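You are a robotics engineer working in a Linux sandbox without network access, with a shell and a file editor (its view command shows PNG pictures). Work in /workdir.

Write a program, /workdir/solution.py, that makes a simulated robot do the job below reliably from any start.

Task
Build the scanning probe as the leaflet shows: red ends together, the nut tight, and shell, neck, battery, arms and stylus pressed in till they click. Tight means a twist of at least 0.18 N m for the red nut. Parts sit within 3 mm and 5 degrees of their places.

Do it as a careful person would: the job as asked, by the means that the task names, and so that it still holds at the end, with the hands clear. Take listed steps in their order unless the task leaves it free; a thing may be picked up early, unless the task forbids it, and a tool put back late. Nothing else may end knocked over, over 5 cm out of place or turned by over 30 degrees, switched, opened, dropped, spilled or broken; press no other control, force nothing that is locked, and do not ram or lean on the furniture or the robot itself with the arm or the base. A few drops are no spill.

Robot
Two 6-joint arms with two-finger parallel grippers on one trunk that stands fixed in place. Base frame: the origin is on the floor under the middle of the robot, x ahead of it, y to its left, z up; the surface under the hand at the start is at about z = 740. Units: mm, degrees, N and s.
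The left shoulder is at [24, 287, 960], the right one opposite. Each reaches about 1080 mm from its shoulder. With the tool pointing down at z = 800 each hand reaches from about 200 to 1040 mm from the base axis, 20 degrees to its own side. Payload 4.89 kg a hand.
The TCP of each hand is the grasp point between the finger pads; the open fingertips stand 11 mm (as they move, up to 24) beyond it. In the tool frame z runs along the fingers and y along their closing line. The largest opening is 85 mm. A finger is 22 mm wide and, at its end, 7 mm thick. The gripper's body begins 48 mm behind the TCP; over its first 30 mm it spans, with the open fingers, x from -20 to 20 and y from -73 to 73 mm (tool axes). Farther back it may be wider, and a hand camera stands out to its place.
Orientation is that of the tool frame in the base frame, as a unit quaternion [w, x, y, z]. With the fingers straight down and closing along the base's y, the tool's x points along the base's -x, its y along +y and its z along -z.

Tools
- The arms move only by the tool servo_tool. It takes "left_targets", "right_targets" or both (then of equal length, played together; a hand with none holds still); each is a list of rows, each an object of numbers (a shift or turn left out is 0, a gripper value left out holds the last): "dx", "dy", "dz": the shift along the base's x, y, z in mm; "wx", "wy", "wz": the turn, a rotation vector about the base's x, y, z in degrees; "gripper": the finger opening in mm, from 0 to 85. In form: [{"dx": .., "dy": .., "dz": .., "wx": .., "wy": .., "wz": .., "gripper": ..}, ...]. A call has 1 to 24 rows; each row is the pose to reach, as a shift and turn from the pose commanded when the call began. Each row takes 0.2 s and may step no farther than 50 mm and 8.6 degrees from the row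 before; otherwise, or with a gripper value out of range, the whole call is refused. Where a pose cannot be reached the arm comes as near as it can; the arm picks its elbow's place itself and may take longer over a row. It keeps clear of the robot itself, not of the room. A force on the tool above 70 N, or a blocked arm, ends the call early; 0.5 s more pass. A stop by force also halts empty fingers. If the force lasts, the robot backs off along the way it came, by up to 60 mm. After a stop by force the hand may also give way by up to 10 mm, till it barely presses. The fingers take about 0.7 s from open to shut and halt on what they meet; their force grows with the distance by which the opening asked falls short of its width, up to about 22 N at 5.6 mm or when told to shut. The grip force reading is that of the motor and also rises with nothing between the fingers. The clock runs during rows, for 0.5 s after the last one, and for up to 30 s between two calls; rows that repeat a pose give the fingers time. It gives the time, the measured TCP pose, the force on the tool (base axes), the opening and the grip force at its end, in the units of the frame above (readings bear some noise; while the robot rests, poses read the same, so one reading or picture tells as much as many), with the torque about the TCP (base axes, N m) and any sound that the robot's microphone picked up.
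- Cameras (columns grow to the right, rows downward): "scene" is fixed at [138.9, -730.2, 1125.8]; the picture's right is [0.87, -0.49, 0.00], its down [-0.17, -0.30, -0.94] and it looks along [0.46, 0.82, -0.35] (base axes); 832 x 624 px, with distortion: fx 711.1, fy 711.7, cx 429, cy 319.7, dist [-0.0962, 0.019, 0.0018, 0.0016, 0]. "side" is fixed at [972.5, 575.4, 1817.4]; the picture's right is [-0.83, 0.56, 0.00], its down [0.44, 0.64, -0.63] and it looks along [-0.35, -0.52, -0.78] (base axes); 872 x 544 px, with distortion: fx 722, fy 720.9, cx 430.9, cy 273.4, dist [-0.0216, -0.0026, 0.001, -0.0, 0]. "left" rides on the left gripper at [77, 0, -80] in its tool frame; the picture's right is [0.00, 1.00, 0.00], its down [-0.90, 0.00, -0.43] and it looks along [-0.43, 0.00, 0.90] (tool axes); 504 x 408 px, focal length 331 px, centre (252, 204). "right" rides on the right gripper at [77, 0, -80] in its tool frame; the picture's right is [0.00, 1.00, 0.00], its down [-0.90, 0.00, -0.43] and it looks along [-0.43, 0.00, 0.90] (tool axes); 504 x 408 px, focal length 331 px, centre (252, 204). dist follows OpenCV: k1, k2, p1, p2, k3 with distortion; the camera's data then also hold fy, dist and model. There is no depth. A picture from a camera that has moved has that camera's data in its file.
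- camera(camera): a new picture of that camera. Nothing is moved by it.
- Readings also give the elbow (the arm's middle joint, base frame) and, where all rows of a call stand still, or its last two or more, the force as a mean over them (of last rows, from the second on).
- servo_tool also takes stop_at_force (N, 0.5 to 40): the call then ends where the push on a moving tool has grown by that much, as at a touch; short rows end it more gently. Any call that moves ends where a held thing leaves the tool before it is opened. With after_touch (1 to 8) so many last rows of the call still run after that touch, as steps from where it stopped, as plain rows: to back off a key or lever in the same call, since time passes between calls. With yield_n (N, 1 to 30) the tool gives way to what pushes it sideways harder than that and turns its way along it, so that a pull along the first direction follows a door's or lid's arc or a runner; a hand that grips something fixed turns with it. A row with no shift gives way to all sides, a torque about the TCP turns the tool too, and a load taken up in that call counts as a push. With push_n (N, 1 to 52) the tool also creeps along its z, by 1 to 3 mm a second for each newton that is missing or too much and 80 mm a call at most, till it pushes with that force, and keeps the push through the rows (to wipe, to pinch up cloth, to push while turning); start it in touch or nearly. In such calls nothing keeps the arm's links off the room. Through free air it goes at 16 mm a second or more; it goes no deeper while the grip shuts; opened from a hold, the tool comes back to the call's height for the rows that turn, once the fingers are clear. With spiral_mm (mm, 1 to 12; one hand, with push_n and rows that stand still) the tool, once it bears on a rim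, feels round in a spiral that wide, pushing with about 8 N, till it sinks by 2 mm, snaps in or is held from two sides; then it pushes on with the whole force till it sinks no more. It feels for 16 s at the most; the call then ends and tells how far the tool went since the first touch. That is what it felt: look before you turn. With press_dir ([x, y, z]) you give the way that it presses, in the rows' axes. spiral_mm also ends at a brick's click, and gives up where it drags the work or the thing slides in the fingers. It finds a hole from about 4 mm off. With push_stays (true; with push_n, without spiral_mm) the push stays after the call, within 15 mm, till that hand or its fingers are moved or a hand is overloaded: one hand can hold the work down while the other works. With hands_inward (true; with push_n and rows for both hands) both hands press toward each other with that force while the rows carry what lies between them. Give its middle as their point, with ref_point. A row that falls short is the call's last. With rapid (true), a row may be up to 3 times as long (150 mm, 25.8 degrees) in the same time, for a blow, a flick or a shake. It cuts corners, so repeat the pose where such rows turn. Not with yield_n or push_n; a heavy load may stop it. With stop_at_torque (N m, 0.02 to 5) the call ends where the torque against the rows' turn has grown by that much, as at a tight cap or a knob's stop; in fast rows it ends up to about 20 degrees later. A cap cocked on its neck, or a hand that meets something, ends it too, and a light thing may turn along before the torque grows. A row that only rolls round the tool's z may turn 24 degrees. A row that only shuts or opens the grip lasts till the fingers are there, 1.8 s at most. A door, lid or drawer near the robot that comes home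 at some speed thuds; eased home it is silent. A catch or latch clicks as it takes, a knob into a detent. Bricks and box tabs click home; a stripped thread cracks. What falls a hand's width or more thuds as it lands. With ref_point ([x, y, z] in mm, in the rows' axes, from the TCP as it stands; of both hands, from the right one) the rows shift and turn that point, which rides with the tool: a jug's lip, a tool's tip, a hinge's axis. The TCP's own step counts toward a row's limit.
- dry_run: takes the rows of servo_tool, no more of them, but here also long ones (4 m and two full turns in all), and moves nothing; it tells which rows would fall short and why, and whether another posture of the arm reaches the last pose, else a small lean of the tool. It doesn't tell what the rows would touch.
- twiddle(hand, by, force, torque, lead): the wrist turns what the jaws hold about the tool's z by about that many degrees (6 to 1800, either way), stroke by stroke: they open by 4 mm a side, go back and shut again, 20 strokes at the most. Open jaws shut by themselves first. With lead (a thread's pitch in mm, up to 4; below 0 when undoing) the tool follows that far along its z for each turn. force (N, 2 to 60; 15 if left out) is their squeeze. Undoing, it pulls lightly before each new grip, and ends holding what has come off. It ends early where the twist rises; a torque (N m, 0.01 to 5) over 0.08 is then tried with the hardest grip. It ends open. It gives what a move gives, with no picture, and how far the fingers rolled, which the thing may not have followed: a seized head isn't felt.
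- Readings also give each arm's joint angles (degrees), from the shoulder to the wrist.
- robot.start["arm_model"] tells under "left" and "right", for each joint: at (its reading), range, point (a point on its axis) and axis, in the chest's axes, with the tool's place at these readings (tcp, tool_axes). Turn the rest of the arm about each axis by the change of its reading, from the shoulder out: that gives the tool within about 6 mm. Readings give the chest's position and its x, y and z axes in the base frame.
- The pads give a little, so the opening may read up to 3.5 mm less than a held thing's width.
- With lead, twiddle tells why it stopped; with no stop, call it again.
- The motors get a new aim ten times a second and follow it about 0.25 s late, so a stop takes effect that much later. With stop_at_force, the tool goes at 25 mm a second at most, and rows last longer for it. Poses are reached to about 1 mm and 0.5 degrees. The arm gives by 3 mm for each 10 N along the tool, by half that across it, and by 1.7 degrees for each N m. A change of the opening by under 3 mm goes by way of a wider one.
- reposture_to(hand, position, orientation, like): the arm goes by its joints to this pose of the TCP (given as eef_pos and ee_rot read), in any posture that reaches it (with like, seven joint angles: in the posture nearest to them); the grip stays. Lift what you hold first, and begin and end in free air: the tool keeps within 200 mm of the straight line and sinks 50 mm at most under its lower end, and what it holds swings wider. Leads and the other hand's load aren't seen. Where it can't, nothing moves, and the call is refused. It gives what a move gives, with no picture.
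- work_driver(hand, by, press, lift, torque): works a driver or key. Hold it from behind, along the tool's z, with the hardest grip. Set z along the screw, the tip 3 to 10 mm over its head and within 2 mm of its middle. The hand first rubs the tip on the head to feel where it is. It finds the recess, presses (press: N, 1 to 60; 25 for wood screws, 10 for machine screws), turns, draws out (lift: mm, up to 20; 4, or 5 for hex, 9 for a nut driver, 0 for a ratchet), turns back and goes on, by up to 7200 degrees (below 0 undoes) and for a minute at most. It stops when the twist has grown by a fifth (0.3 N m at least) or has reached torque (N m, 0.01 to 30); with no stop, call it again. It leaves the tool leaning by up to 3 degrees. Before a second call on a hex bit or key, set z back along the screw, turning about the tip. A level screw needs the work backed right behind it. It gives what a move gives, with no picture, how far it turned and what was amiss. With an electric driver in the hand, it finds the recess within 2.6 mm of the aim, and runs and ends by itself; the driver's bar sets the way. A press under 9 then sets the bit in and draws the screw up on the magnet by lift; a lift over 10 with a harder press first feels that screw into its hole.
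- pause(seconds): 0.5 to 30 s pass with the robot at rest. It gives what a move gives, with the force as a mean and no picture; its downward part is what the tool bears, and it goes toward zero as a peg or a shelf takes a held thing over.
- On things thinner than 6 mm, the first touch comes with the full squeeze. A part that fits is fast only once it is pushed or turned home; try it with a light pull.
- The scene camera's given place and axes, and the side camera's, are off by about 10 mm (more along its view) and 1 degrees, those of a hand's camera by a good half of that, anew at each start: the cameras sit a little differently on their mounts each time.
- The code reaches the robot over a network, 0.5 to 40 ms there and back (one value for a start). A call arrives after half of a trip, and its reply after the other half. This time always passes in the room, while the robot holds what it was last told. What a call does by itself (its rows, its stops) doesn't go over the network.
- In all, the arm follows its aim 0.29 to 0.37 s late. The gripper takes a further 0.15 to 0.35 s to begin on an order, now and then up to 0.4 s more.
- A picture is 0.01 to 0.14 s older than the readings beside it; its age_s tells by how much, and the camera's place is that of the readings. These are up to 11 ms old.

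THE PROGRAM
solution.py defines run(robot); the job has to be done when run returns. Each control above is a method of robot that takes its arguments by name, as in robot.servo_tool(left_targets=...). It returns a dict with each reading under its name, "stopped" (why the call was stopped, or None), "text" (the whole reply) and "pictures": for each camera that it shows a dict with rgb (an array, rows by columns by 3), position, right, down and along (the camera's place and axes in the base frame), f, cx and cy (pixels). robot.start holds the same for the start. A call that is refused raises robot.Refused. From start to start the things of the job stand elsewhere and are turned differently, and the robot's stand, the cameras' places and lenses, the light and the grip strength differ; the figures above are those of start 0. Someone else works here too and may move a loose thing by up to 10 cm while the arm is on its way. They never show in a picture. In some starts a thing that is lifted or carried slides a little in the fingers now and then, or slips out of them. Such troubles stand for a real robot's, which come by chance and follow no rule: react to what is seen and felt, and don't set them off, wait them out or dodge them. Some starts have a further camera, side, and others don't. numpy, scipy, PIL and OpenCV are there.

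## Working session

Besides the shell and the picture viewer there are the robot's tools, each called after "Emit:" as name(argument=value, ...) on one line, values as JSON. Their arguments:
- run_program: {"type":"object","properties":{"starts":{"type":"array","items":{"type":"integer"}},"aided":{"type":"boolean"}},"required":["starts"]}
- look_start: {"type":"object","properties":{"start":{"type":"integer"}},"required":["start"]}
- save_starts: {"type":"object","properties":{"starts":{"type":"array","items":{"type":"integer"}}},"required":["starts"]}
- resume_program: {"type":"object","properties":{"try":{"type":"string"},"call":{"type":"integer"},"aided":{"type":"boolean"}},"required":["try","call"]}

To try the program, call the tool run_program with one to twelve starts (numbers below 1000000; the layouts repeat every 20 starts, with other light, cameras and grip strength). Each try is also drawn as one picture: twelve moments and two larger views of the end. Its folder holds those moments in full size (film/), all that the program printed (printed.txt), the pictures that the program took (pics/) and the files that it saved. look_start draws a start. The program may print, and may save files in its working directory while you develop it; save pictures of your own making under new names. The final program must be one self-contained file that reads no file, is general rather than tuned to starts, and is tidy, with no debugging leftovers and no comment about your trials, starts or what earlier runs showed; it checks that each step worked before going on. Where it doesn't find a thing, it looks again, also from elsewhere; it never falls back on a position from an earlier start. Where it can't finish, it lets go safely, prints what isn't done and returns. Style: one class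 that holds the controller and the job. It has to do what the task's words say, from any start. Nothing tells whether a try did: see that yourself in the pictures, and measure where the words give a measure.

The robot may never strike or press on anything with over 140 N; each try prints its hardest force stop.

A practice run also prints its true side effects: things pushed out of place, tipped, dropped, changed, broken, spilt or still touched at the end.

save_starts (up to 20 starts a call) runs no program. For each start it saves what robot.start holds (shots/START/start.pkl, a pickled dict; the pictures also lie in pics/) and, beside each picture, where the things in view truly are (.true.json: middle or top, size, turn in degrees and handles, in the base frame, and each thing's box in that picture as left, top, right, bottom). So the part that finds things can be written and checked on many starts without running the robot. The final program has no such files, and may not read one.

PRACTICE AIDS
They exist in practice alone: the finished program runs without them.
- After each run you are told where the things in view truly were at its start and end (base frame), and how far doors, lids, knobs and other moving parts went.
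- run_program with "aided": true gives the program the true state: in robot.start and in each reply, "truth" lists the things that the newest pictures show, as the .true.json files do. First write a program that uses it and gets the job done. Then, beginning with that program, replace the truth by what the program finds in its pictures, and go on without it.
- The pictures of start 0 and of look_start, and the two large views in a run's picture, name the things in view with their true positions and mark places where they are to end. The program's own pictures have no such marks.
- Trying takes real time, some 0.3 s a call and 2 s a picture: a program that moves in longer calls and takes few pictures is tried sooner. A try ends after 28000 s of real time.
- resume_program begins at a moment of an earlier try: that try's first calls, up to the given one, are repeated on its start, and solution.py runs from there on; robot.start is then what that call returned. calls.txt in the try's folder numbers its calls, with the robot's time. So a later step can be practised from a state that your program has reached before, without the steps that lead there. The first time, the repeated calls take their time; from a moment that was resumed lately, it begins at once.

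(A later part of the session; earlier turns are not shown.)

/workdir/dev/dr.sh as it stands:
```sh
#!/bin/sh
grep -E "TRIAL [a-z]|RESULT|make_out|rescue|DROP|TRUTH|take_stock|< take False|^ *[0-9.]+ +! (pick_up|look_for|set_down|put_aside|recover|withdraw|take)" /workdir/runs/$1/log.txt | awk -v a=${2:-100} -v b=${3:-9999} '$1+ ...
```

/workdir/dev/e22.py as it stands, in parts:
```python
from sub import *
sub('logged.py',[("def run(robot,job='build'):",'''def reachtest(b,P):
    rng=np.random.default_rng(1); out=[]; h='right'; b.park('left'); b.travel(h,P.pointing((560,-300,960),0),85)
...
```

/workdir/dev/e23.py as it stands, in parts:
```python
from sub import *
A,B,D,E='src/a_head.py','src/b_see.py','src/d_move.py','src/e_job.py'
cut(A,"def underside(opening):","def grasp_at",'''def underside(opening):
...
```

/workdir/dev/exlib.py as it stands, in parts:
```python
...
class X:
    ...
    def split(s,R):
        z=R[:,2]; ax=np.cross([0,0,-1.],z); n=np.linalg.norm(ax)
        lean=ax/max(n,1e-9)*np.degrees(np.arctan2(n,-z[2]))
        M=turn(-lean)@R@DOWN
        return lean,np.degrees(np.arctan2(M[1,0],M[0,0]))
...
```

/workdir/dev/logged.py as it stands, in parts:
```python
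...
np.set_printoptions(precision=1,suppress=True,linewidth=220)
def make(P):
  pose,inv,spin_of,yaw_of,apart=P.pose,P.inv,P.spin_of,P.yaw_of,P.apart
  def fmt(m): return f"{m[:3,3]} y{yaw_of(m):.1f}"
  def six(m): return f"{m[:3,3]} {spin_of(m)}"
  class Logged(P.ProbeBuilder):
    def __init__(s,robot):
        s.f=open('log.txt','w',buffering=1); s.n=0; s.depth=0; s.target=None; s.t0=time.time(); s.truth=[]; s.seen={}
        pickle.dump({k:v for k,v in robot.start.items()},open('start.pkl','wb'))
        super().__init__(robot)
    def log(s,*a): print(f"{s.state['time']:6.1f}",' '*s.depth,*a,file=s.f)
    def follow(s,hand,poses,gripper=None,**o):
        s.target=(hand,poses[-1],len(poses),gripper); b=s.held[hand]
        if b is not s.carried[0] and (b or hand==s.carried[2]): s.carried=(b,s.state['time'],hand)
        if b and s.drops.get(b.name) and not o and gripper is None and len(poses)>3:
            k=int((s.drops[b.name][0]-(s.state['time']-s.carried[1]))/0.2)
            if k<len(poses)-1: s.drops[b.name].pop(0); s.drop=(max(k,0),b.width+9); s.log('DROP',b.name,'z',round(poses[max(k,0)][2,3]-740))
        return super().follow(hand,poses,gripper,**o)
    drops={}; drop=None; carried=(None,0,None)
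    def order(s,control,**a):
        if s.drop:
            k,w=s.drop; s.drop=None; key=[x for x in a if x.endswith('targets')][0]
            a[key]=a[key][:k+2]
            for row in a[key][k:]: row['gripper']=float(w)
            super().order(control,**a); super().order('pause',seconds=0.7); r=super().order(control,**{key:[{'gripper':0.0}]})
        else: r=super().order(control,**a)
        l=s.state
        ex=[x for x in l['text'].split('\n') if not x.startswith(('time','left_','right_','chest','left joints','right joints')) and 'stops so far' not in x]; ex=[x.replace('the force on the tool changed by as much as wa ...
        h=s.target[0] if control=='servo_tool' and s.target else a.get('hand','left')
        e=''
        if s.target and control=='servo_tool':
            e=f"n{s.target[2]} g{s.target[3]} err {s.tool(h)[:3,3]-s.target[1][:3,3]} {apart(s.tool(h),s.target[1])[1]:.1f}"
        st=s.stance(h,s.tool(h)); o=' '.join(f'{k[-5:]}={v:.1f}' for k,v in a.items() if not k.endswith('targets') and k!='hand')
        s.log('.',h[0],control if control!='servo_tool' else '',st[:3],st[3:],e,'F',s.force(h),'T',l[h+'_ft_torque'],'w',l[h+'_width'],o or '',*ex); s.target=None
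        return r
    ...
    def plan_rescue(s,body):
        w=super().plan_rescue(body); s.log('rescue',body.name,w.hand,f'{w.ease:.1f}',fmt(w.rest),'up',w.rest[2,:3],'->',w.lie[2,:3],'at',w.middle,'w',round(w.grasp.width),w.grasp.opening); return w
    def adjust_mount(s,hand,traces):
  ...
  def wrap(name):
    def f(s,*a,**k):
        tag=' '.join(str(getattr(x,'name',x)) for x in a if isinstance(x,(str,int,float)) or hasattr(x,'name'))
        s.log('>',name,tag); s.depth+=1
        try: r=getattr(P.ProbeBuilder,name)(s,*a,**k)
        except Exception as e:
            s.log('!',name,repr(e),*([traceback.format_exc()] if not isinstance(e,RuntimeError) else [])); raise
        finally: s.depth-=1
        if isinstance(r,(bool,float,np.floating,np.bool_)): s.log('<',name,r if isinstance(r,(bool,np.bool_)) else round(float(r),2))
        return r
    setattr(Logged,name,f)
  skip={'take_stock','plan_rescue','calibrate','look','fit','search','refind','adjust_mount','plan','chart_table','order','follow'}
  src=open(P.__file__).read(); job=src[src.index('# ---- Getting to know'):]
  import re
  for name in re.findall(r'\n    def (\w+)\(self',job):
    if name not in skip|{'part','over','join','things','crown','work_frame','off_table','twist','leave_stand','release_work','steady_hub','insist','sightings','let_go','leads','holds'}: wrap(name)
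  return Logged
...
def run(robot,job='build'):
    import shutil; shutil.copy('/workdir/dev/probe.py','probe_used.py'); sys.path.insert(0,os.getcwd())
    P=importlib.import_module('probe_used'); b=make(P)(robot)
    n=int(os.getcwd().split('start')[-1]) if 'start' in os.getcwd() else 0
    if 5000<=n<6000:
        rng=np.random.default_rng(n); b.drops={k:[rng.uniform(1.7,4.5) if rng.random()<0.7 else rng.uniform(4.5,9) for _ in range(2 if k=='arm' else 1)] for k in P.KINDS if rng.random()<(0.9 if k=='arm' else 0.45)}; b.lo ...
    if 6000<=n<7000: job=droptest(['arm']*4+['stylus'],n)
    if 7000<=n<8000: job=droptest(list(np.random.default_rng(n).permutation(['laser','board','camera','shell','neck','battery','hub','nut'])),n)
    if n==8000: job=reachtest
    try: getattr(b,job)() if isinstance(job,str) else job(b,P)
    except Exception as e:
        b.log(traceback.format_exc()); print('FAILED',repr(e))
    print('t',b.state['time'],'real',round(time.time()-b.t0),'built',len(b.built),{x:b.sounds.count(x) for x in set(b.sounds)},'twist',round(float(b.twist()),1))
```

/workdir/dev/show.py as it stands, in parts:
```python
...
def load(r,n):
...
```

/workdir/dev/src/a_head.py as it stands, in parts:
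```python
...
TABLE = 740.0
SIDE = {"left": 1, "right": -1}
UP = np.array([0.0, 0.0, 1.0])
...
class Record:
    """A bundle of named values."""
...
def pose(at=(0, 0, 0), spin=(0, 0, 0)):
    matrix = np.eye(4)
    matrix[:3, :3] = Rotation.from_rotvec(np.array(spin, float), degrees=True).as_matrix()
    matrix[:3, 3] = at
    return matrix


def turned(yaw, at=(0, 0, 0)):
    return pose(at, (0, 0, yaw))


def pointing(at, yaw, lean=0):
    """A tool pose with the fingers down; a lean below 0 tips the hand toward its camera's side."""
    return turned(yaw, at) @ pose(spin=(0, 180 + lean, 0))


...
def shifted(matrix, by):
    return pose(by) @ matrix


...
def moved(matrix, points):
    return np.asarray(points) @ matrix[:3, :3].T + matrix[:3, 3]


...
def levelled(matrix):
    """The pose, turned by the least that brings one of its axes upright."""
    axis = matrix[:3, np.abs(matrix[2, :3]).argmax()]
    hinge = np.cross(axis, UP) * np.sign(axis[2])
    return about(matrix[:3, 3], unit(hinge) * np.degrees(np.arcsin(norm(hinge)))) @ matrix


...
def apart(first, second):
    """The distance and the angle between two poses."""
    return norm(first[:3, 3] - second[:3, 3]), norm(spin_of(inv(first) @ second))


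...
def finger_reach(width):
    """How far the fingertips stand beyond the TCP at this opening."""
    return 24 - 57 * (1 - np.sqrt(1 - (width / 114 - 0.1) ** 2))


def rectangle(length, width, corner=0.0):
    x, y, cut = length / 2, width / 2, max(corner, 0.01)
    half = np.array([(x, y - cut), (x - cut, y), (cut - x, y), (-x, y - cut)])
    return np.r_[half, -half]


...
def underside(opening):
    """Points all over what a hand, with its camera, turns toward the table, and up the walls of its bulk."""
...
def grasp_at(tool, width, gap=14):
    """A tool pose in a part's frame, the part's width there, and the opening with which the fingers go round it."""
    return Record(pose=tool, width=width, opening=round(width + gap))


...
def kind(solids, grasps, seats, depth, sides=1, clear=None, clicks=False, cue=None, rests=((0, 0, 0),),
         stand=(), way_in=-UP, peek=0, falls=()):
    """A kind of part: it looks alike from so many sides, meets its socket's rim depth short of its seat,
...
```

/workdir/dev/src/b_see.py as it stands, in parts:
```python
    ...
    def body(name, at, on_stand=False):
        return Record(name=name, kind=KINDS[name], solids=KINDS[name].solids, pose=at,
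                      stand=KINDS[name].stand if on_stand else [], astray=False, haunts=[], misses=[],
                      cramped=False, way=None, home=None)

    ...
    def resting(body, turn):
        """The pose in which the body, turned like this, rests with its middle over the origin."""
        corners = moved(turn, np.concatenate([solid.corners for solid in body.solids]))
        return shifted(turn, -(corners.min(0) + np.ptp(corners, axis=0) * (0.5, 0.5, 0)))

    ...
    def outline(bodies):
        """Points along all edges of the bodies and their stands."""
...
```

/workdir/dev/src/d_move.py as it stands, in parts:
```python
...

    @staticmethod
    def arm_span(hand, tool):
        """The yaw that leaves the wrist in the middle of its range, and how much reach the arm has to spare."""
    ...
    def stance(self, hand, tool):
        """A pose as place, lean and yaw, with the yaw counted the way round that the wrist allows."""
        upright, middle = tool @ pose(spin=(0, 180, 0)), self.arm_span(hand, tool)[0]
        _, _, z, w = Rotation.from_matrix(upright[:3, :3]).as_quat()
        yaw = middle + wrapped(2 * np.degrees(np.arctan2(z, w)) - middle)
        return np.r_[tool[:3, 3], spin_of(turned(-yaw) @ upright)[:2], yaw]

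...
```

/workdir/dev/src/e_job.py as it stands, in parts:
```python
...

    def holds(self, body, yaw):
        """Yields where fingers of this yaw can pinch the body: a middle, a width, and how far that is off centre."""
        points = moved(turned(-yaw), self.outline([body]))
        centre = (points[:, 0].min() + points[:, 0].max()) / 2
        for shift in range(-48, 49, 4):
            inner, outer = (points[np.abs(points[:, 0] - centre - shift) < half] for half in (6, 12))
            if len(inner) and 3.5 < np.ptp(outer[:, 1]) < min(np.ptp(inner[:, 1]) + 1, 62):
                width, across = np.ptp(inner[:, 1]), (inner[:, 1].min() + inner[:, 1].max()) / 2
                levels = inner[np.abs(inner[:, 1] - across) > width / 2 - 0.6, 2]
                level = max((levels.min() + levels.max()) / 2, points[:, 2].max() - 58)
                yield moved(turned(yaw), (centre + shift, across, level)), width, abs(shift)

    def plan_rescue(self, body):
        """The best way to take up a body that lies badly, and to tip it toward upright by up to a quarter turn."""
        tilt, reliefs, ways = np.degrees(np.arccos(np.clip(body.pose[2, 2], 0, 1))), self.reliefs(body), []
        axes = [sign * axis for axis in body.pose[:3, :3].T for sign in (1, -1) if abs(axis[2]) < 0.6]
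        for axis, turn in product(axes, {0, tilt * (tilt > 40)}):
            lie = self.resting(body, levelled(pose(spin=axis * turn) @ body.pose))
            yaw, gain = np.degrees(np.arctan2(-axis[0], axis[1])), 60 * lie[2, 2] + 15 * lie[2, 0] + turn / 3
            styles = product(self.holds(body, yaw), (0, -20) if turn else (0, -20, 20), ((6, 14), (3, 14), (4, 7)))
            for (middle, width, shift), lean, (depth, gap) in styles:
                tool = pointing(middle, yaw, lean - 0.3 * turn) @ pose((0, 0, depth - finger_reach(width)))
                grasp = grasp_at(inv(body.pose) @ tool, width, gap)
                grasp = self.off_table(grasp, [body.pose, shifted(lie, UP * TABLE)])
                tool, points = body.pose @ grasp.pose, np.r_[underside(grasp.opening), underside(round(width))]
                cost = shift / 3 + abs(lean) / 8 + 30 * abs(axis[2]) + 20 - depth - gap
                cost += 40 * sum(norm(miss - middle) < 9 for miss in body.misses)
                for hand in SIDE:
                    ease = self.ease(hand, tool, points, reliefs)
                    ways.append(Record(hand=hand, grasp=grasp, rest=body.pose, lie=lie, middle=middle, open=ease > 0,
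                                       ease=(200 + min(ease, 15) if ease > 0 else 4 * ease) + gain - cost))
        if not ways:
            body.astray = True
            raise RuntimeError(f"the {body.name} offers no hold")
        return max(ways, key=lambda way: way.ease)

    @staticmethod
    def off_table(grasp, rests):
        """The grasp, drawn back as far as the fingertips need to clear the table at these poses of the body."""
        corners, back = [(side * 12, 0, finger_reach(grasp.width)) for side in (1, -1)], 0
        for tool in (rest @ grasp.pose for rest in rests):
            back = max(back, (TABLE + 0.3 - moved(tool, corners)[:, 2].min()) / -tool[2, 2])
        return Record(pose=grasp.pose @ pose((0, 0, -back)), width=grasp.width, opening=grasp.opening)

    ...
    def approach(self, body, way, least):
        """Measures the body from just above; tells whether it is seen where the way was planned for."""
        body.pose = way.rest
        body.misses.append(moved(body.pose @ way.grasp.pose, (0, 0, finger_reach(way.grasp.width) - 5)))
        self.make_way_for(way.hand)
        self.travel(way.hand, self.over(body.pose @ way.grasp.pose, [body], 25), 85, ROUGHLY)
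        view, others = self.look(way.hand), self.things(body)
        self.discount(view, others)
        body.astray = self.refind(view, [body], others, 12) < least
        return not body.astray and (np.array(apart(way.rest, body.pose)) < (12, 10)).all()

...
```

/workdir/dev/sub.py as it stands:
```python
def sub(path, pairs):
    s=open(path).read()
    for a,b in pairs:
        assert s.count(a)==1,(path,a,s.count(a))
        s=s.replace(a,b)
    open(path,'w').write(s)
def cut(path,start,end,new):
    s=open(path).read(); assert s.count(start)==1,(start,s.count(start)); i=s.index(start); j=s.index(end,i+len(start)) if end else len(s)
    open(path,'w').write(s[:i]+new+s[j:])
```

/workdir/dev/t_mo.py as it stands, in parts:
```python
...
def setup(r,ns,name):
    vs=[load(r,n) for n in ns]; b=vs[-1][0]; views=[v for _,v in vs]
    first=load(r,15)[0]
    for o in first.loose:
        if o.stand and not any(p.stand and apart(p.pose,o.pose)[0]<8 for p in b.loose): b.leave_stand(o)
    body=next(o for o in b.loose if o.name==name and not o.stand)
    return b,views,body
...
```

```bash
cd /workdir/runs; awk '$1+0>=1440 && $1+0<=1458' 023_start7008/log.txt | sed 's/  */ /g' | cut -c1-170; for s in 7001 7003 7008 7011; do echo == $s; ../dev/dr.sh 023_start$s 100 $( [ $s = 7001 ] && echo 640 || echo 1370) | grep -E "DROP|make_out|rescue|False|!|RESULT" | cut -c1-125 | awk '/DROP/{printf "\n%s %s %s z%s:",$1,$2,$3,$5} /make_out/{for(i=1;i<=NF;i++) if($i~/^0\.[0-9][0-9]$/) sc=$i; sub(/.*up /,""); printf " mo %s %s",sc,$0} /rescue/{sub(/.*rescue [a-z]* /,""); sub(/\[.*->/,"->"); sub(/at .*/,""); printf " R(%s)",$0} /False/{printf " FALSE"} /!/{printf " !"} /RESULT/{printf " ok"}'; echo; done
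```

```text
1448.2 . l [624. 92.7 803. ] [ -0.2 -26.6 -32. ] n21 g85 err [0.7 0.6 0.2] 0.4 F [ 0.1 -0.5 0.2] T [0.03, -0.02, 0.0] w 85.3 
1449.6 . l [622.6 92.4 785.1] [ -0.2 -26.6 -32. ] n4 g85 err [-0.7 0.3 0.6] 0.4 F [-0.3 0.2 0. ] T [0.01, 0.05, -0.01] w 85.3 
1449.6 LOOK 189 left
1449.6 refind 189 board 0.67 [641.9 80.6 742.2] y153.2 d [ 0. -0. -0.5] [-0.2 -0. -0. ]
1449.6 < approach True
1449.6 > take board 7
1451.2 . l [622.8 91.1 771.6] [ 0.3 -27.2 -31.6] n4 g48 err [-0.9 -0.7 0.1] 0.4 F [-0.6 0.9 0.3] T [-0.01, -0.02, 0.0] w 47.8 
1452.9 . l [623.4 91.8 785. ] [ 0.3 -27.2 -31.6] n5 gNone err [-0.3 -0. 0.8] 0.4 F [-0.1 0. -0. ] T [0.02, -0.04, 0.01] w 47.8 force=8.0
1454.5 . l [623.5 91.8 785. ] [ 0.3 -27.2 -31.6] n1 g0 err [-0.2 -0. 0.8] 0.4 F [-0.1 -0.2 -0.1] T [-0.03, 0.0, 0.05] w 0.0 
1456.0 . l [623.5 91.8 785. ] [ 0.3 -27.2 -31.6] n1 g48 err [-0.2 -0. 0.8] 0.4 F [ 0.1 0.1 -0. ] T [-0.02, 0.01, 0.01] w 47.9 
1457.4 . l [623.6 92.1 786.8] [ 0.3 -27.2 -31.6] n4 gNone err [0.1 0.3 0.3] 0.0 F [ 0. -0.9 -0.2] T [0.02, 0.0, -0.02] w 47.9 
1457.4 < take False
1457.4 > look_for board
1457.4 > look_round left
== 7001

136.9 DROP camera z86: mo 0.69 [-0 -0 1.] ok
253.9 DROP neck z141: mo 0.61 [0 1 -0.] R(right 301.8 -> [-0 -0 1.] ) mo 0.75 [-0 -0 1.] ok
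426.3 DROP battery z84: mo 0.81 [-0 0 1.] ok
536.3 DROP laser z62: mo 0.85 [-0 0 1.] ok
== 7003

129.8 DROP battery z84: mo 0.84 [-0 0 1.] ok
238.5 DROP shell z58: mo 0.54 [0 0 1.] ok ok
394.9 DROP neck z140: mo 0.56 [-0 -0 1.] mo 0.60 [0 1 0.] R(left 298.6 -> [0 0 1.] ) mo 0.80 [-0 0 1.] ok
579.7 DROP board z87: mo 0.71 [0 0.3 1.] R(left 274.9 -> [-0 0 1.] ) mo 0.81 [0 0 1.] ok
727.6 DROP camera z86: mo 0.57 [0 1 -0.] R(left 302.5 -> [0 0 1.] ) mo 0.65 [-0 0 1.] ok
877.5 DROP laser z92: mo 0.70 [0 1 0.] R(left 305.0 -> [0 -0 1.] ) mo 0.73 [-0 -0 1.] ok
1025.6 DROP hub z50: mo 0.84 [0 0 1.] ok
== 7008

133.9 DROP hub z180: mo 0.08 [0 -0 1.] mo 0.31 [0 0.3 0.9] mo 0.00 [0.1 0.9 -0.3] R(left 274.7 -> [-0 -0 1.] ) mo 0.83 [-0 -0 1.] ok ! ! mo 0.87 [0 -0 1.] mo 0.80 [-0 0 1.] ok
456.0 DROP neck z140: mo 0.60 [0 1 -0.] R(right 302.2 -> [-0 0 1.] ) mo 0.74 [0 0 1.] ok
619.8 DROP camera z86: mo 0.58 [-0 -0 1.] ok
718.9 DROP shell z91: mo 0.45 [-0 -0 -1.] mo 0.43 [-0 -0 1.] R(left 257.2 -> [1 0 -0.] ) mo 0.41 [1 0 0.] R(right 295.5 -> [-0 0 1.] ) mo 0.67 [-0 -0 1.] ok
1029.3 DROP nut z77: mo 0.76 [0 -0 1.] ok
1128.0 DROP laser z86: mo 0.57 [-0 0.9 0.5] R(left 294.4 -> [0 -0 1.] ) mo 0.81 [0 0 1.] ok
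1282.0 DROP battery z83: mo 0.87 [0 0 1.] ok
== 7011
 ok
153.5 DROP laser z87: mo 0.60 [-0 1 0.] R(left 305.0 -> [-0 -0 1.] ) mo 0.88 [0 -0 1.] ok ok
331.9 DROP neck z140: mo 0.61 [-0 1 0.] R(left 305.0 -> [-0 0 1.] ) mo 0.74 [0 0 1.] ok
491.9 DROP battery z83: mo 0.71 [-0 -0 1.] R(left 273.3 -> [0 -0 1.] ) mo 0.79 [0 0 1.] ok
661.7 DROP hub z77: mo 0.86 [0 0 1.] ok
767.2 DROP shell z104: mo 0.72 [-0 0 1.] ok
891.5 DROP nut z92: mo 0.68 [-0 1 -0.] R(left 298.4 -> [-0 -0 1.] ) FALSE mo 0.67 [-0 1 -0.] R(left 305.0 -> [0 0 1.] ) mo 0.76 [-0 -0 1.] ok
```

```bash
cd /workdir/dev; cat > e24.py <<'EOF'
from sub import *
A,B,D,E='src/a_head.py','src/b_see.py','src/d_move.py','src/e_job.py'
cut(E,"    def holds(self","    @staticmethod\n    def off_table",'''    def holds(self, body, yaw):
        """Yields the places where fingers of this yaw can pinch the body."""
        points = moved(turned(-yaw), self.outline([body]))
        centre = (points[:, 0].min() + points[:, 0].max()) / 2
        for shift in range(-48, 49, 4):
            inner, outer = (points[np.abs(points[:, 0] - centre - shift) < half] for half in (6, 12))
            if len(inner) and 3.5 < np.ptp(outer[:, 1]) < min(np.ptp(inner[:, 1]) + 1, 62):
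                width, across = np.ptp(inner[:, 1]), (inner[:, 1].min() + inner[:, 1].max()) / 2
                levels = inner[np.abs(inner[:, 1] - across) > width / 2 - 0.6, 2]
                level = max((levels.min() + levels.max()) / 2, points[:, 2].max() - 58)
                yield Record(middle=moved(turned(yaw), (centre + shift, across, level)), width=width,
                             top=levels.max(), off_centre=abs(shift))

    def rescue_grasps(self, body, axis, turn, lie):
        """Yields grasps along this axis, each with a cost, by which the body can be turned so far into the lie."""
        yaw = np.degrees(np.arctan2(-axis[0], axis[1]))
        leans = (-0.3 * turn, -0.5 * turn) if turn else (0, -20, 20)
        for hold, lean, (depth, gap) in product(self.holds(body, yaw), leans, ((6, 14), (3, 14), (4, 7))):
            aim = pointing(hold.middle, yaw, lean) @ pose((0, 0, depth - finger_reach(hold.width)))
            grasp = self.off_table(grasp_at(inv(body.pose) @ aim, hold.width, gap), [body.pose, at_table(lie)])
            tool = body.pose @ grasp.pose
            if lowest_tip(tool, hold.width) < hold.top - 3.3:
                missed = sum((np.array(apart(miss, tool)) < (8, 30)).all() for miss in body.misses)
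                shallow = 20 - depth - gap + apart(aim, tool)[0]
                yield grasp, hold.off_centre / 3 + abs(lean) / 8 + 30 * abs(axis[2]) + shallow + 40 * missed

    def plan_rescue(self, body):
        """The best way to take up a body that lies badly, and to tip it toward upright by up to a quarter turn."""
        tilt, reliefs, ways = np.degrees(np.arccos(np.clip(body.pose[2, 2], 0, 1))), self.reliefs(body), []
        axes = [sign * axis for axis in body.pose[:3, :3].T for sign in (1, -1) if abs(axis[2]) < 0.6]
        for axis, turn in product(axes, {0, tilt * (tilt > 40)}):
            lie = self.resting(body, levelled(pose(spin=axis * turn) @ body.pose))
            gain = 60 * lie[2, 2] + 30 * lie[2, 0] * (body.kind.sides == 1)
            for (grasp, cost), hand in product(self.rescue_grasps(body, axis, turn, lie), SIDE):
                points = np.r_[underside(grasp.opening), underside(round(grasp.width))]
                ease = self.ease(hand, body.pose @ grasp.pose, points, reliefs)
                ways.append(Record(hand=hand, grasp=grasp, rest=body.pose, lie=lie, open=ease > 0,
                                   ease=(200 + min(ease, 15) if ease > 0 else 4 * ease) + gain - cost))
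        if not ways:
            body.astray = True
            raise RuntimeError(f"the {body.name} offers no hold")
        return max(ways, key=lambda way: way.ease)

''')
cut(E,"        corners, back = [(side * 12","        return Record(pose=grasp.pose @",'''        tools = [rest @ grasp.pose for rest in rests]
        back = max(0, *((TABLE + 0.3 - lowest_tip(tool, grasp.width)) / -tool[2, 2] for tool in tools))
''')
sub(E,[("body.misses.append(moved(body.pose @ way.grasp.pose, (0, 0, finger_reach(way.grasp.width) - 5)))","body.misses.append(body.pose @ way.grasp.pose)"),
("at_table(lie)","shifted(lie, UP * TABLE)"),
("            grasp = self.off_table(grasp_at(inv(body.pose) @ aim, hold.width, gap), [body.pose, shifted(lie, UP * TABLE)])\n","            grasp = self.off_table(grasp_at(inv(body.pose) @ aim, hold.width, gap), rests)\n"),
("        yaw = np.degrees(np.arctan2(-axis[0], axis[1]))\n        leans","        yaw, rests = np.degrees(np.arctan2(-axis[0], axis[1])), [body.pose, shifted(lie, UP * TABLE)]\n        leans")])
sub(A,[("def rectangle(",'''def lowest_tip(tool, width):
    """The level of the fingers' lowest corner when they hold something this wide."""
    return tool[2, 3] + finger_reach(width) * tool[2, 2] - 12 * abs(tool[2, 0])


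def rectangle(''')])
sub('logged.py',[("'at',w.middle,'w'","'at',P.moved(w.rest@w.grasp.pose,(0,0,20)),s.stance(w.hand,w.rest@w.grasp.pose)[4:],'w'"),("'leads','holds'}","'leads','holds','rescue_grasps'}"),
("    def order(s,control,**a):\n","    def order(s,control,**a):\n        if s.state['time']>s.limit: raise Timeout()\n"),
("    drops={}; drop=None;","    limit=2300; drops={}; drop=None;"),
("def make(P):","class Timeout(BaseException): pass\ndef make(P):"),
("    except Exception as e:\n        b.log(traceback","    except (Exception,Timeout) as e:\n        b.log(traceback"),
("    if 6000<=n<7000:","    if 6000<=n<8000: b.limit=1500\n    if 6000<=n<7000:"),
])
EOF
python3 e24.py && sh mk.sh && cat > t_res2.py <<'EOF'
import time; from t_mo3 import *
for x in sys.argv[1:]:
    r,t=x.split(':'); ns,name,spot,old=at(r,float(t)); b,views,body=setup(r,ns,name)
    d=load(r,ns[-1]+1)[0]; body.pose=next(o for o in d.loose if o.name==name and not o.stand).pose
    for k in range(4):
        t=time.time(); w=b.plan_rescue(body); T=body.pose@w.grasp.pose
        print(x,name,w.hand,round(w.ease,1),b.centre(body),moved(T,(0,0,finger_reach(w.grasp.width))),round(w.grasp.width,1),w.grasp.opening,b.stance(w.hand,T)[4:],'->',w.lie[2,:3],round(time.time()-t,1)); body.misses.append(T)
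EOF
OMP_NUM_THREADS=1 python3 t_res2.py 023_start7001:705.4 023_start7008:1432.8 021_start6002:199.3
```

```text
023_start7001:705.4 nut right 181.9 [ 597.7 -237.1  753.6] [ 596.  -235.1  756.4] 16.8 24 [-27.  129.5] -> [ 1. -0. -0.] 1.1
023_start7001:705.4 nut right 172.9 [ 597.7 -237.1  753.6] [ 599.3 -239.1  764.2] 16.8 24 [-27.  -50.5] -> [-1. -0.  0.] 0.9
023_start7001:705.4 nut right 141.9 [ 597.7 -237.1  753.6] [ 596.  -235.1  756.4] 16.8 24 [-27.  129.5] -> [ 1. -0. -0.] 1.0
023_start7001:705.4 nut right 132.9 [ 597.7 -237.1  753.6] [ 599.3 -239.1  764.2] 16.8 24 [-27.  -50.5] -> [-1. -0.  0.] 1.1
023_start7008:1432.8 board left 6.0 [627.9  89.3 742.2] [626.4  90.2 745.7] 33.8 48 [-27.  -31.9] -> [ 0. -0.  1.] 1.8
023_start7008:1432.8 board left 3.3 [627.9  89.3 742.2] [619.6  94.4 745.7] 33.8 48 [-27.  -31.9] -> [ 0. -0.  1.] 1.9
023_start7008:1432.8 board left 0.6 [627.9  89.3 742.2] [612.8  98.7 745.7] 33.8 48 [-27.  -31.9] -> [ 0. -0.  1.] 1.8
023_start7008:1432.8 board left -7.6 [627.9  89.3 742.2] [608.7 101.2 748.8] 33.8 41 [-45.  -31.9] -> [ 0. -0.  1.] 1.5
021_start6002:199.3 arm left 275.0 [632.7 -52.4 819.5] [632.7 -52.4 813.5] 12.9 27 [-0.   7.4] -> [0. 0. 1.] 0.8
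021_start6002:199.3 arm left 272.3 [632.7 -52.4 819.5] [624.8 -53.4 813.5] 12.9 27 [-0.   7.4] -> [0. 0. 1.] 0.9
021_start6002:199.3 arm left 272.3 [632.7 -52.4 819.5] [640.6 -51.4 813.5] 12.9 27 [-0.   7.4] -> [0. 0. 1.] 0.8
021_start6002:199.3 arm left 267.5 [632.7 -52.4 819.5] [622.5 -53.7 814.8] 12.9 27 [-20.    7.4] -> [0. 0. 1.] 0.7
```

```bash
cd /workdir; wc -l dev/src/*.py dev/probe.py; cat dev/wrapper.py
```

```text
   328 dev/src/a_head.py
   426 dev/src/b_see.py
    37 dev/src/c_class.py
   154 dev/src/d_move.py
   648 dev/src/e_job.py
     2 dev/src/f_run.py
  1602 dev/probe.py
  3197 total
import sys; sys.path.insert(0,'/workdir/dev')
import logged
def run(robot): logged.run(robot)
```

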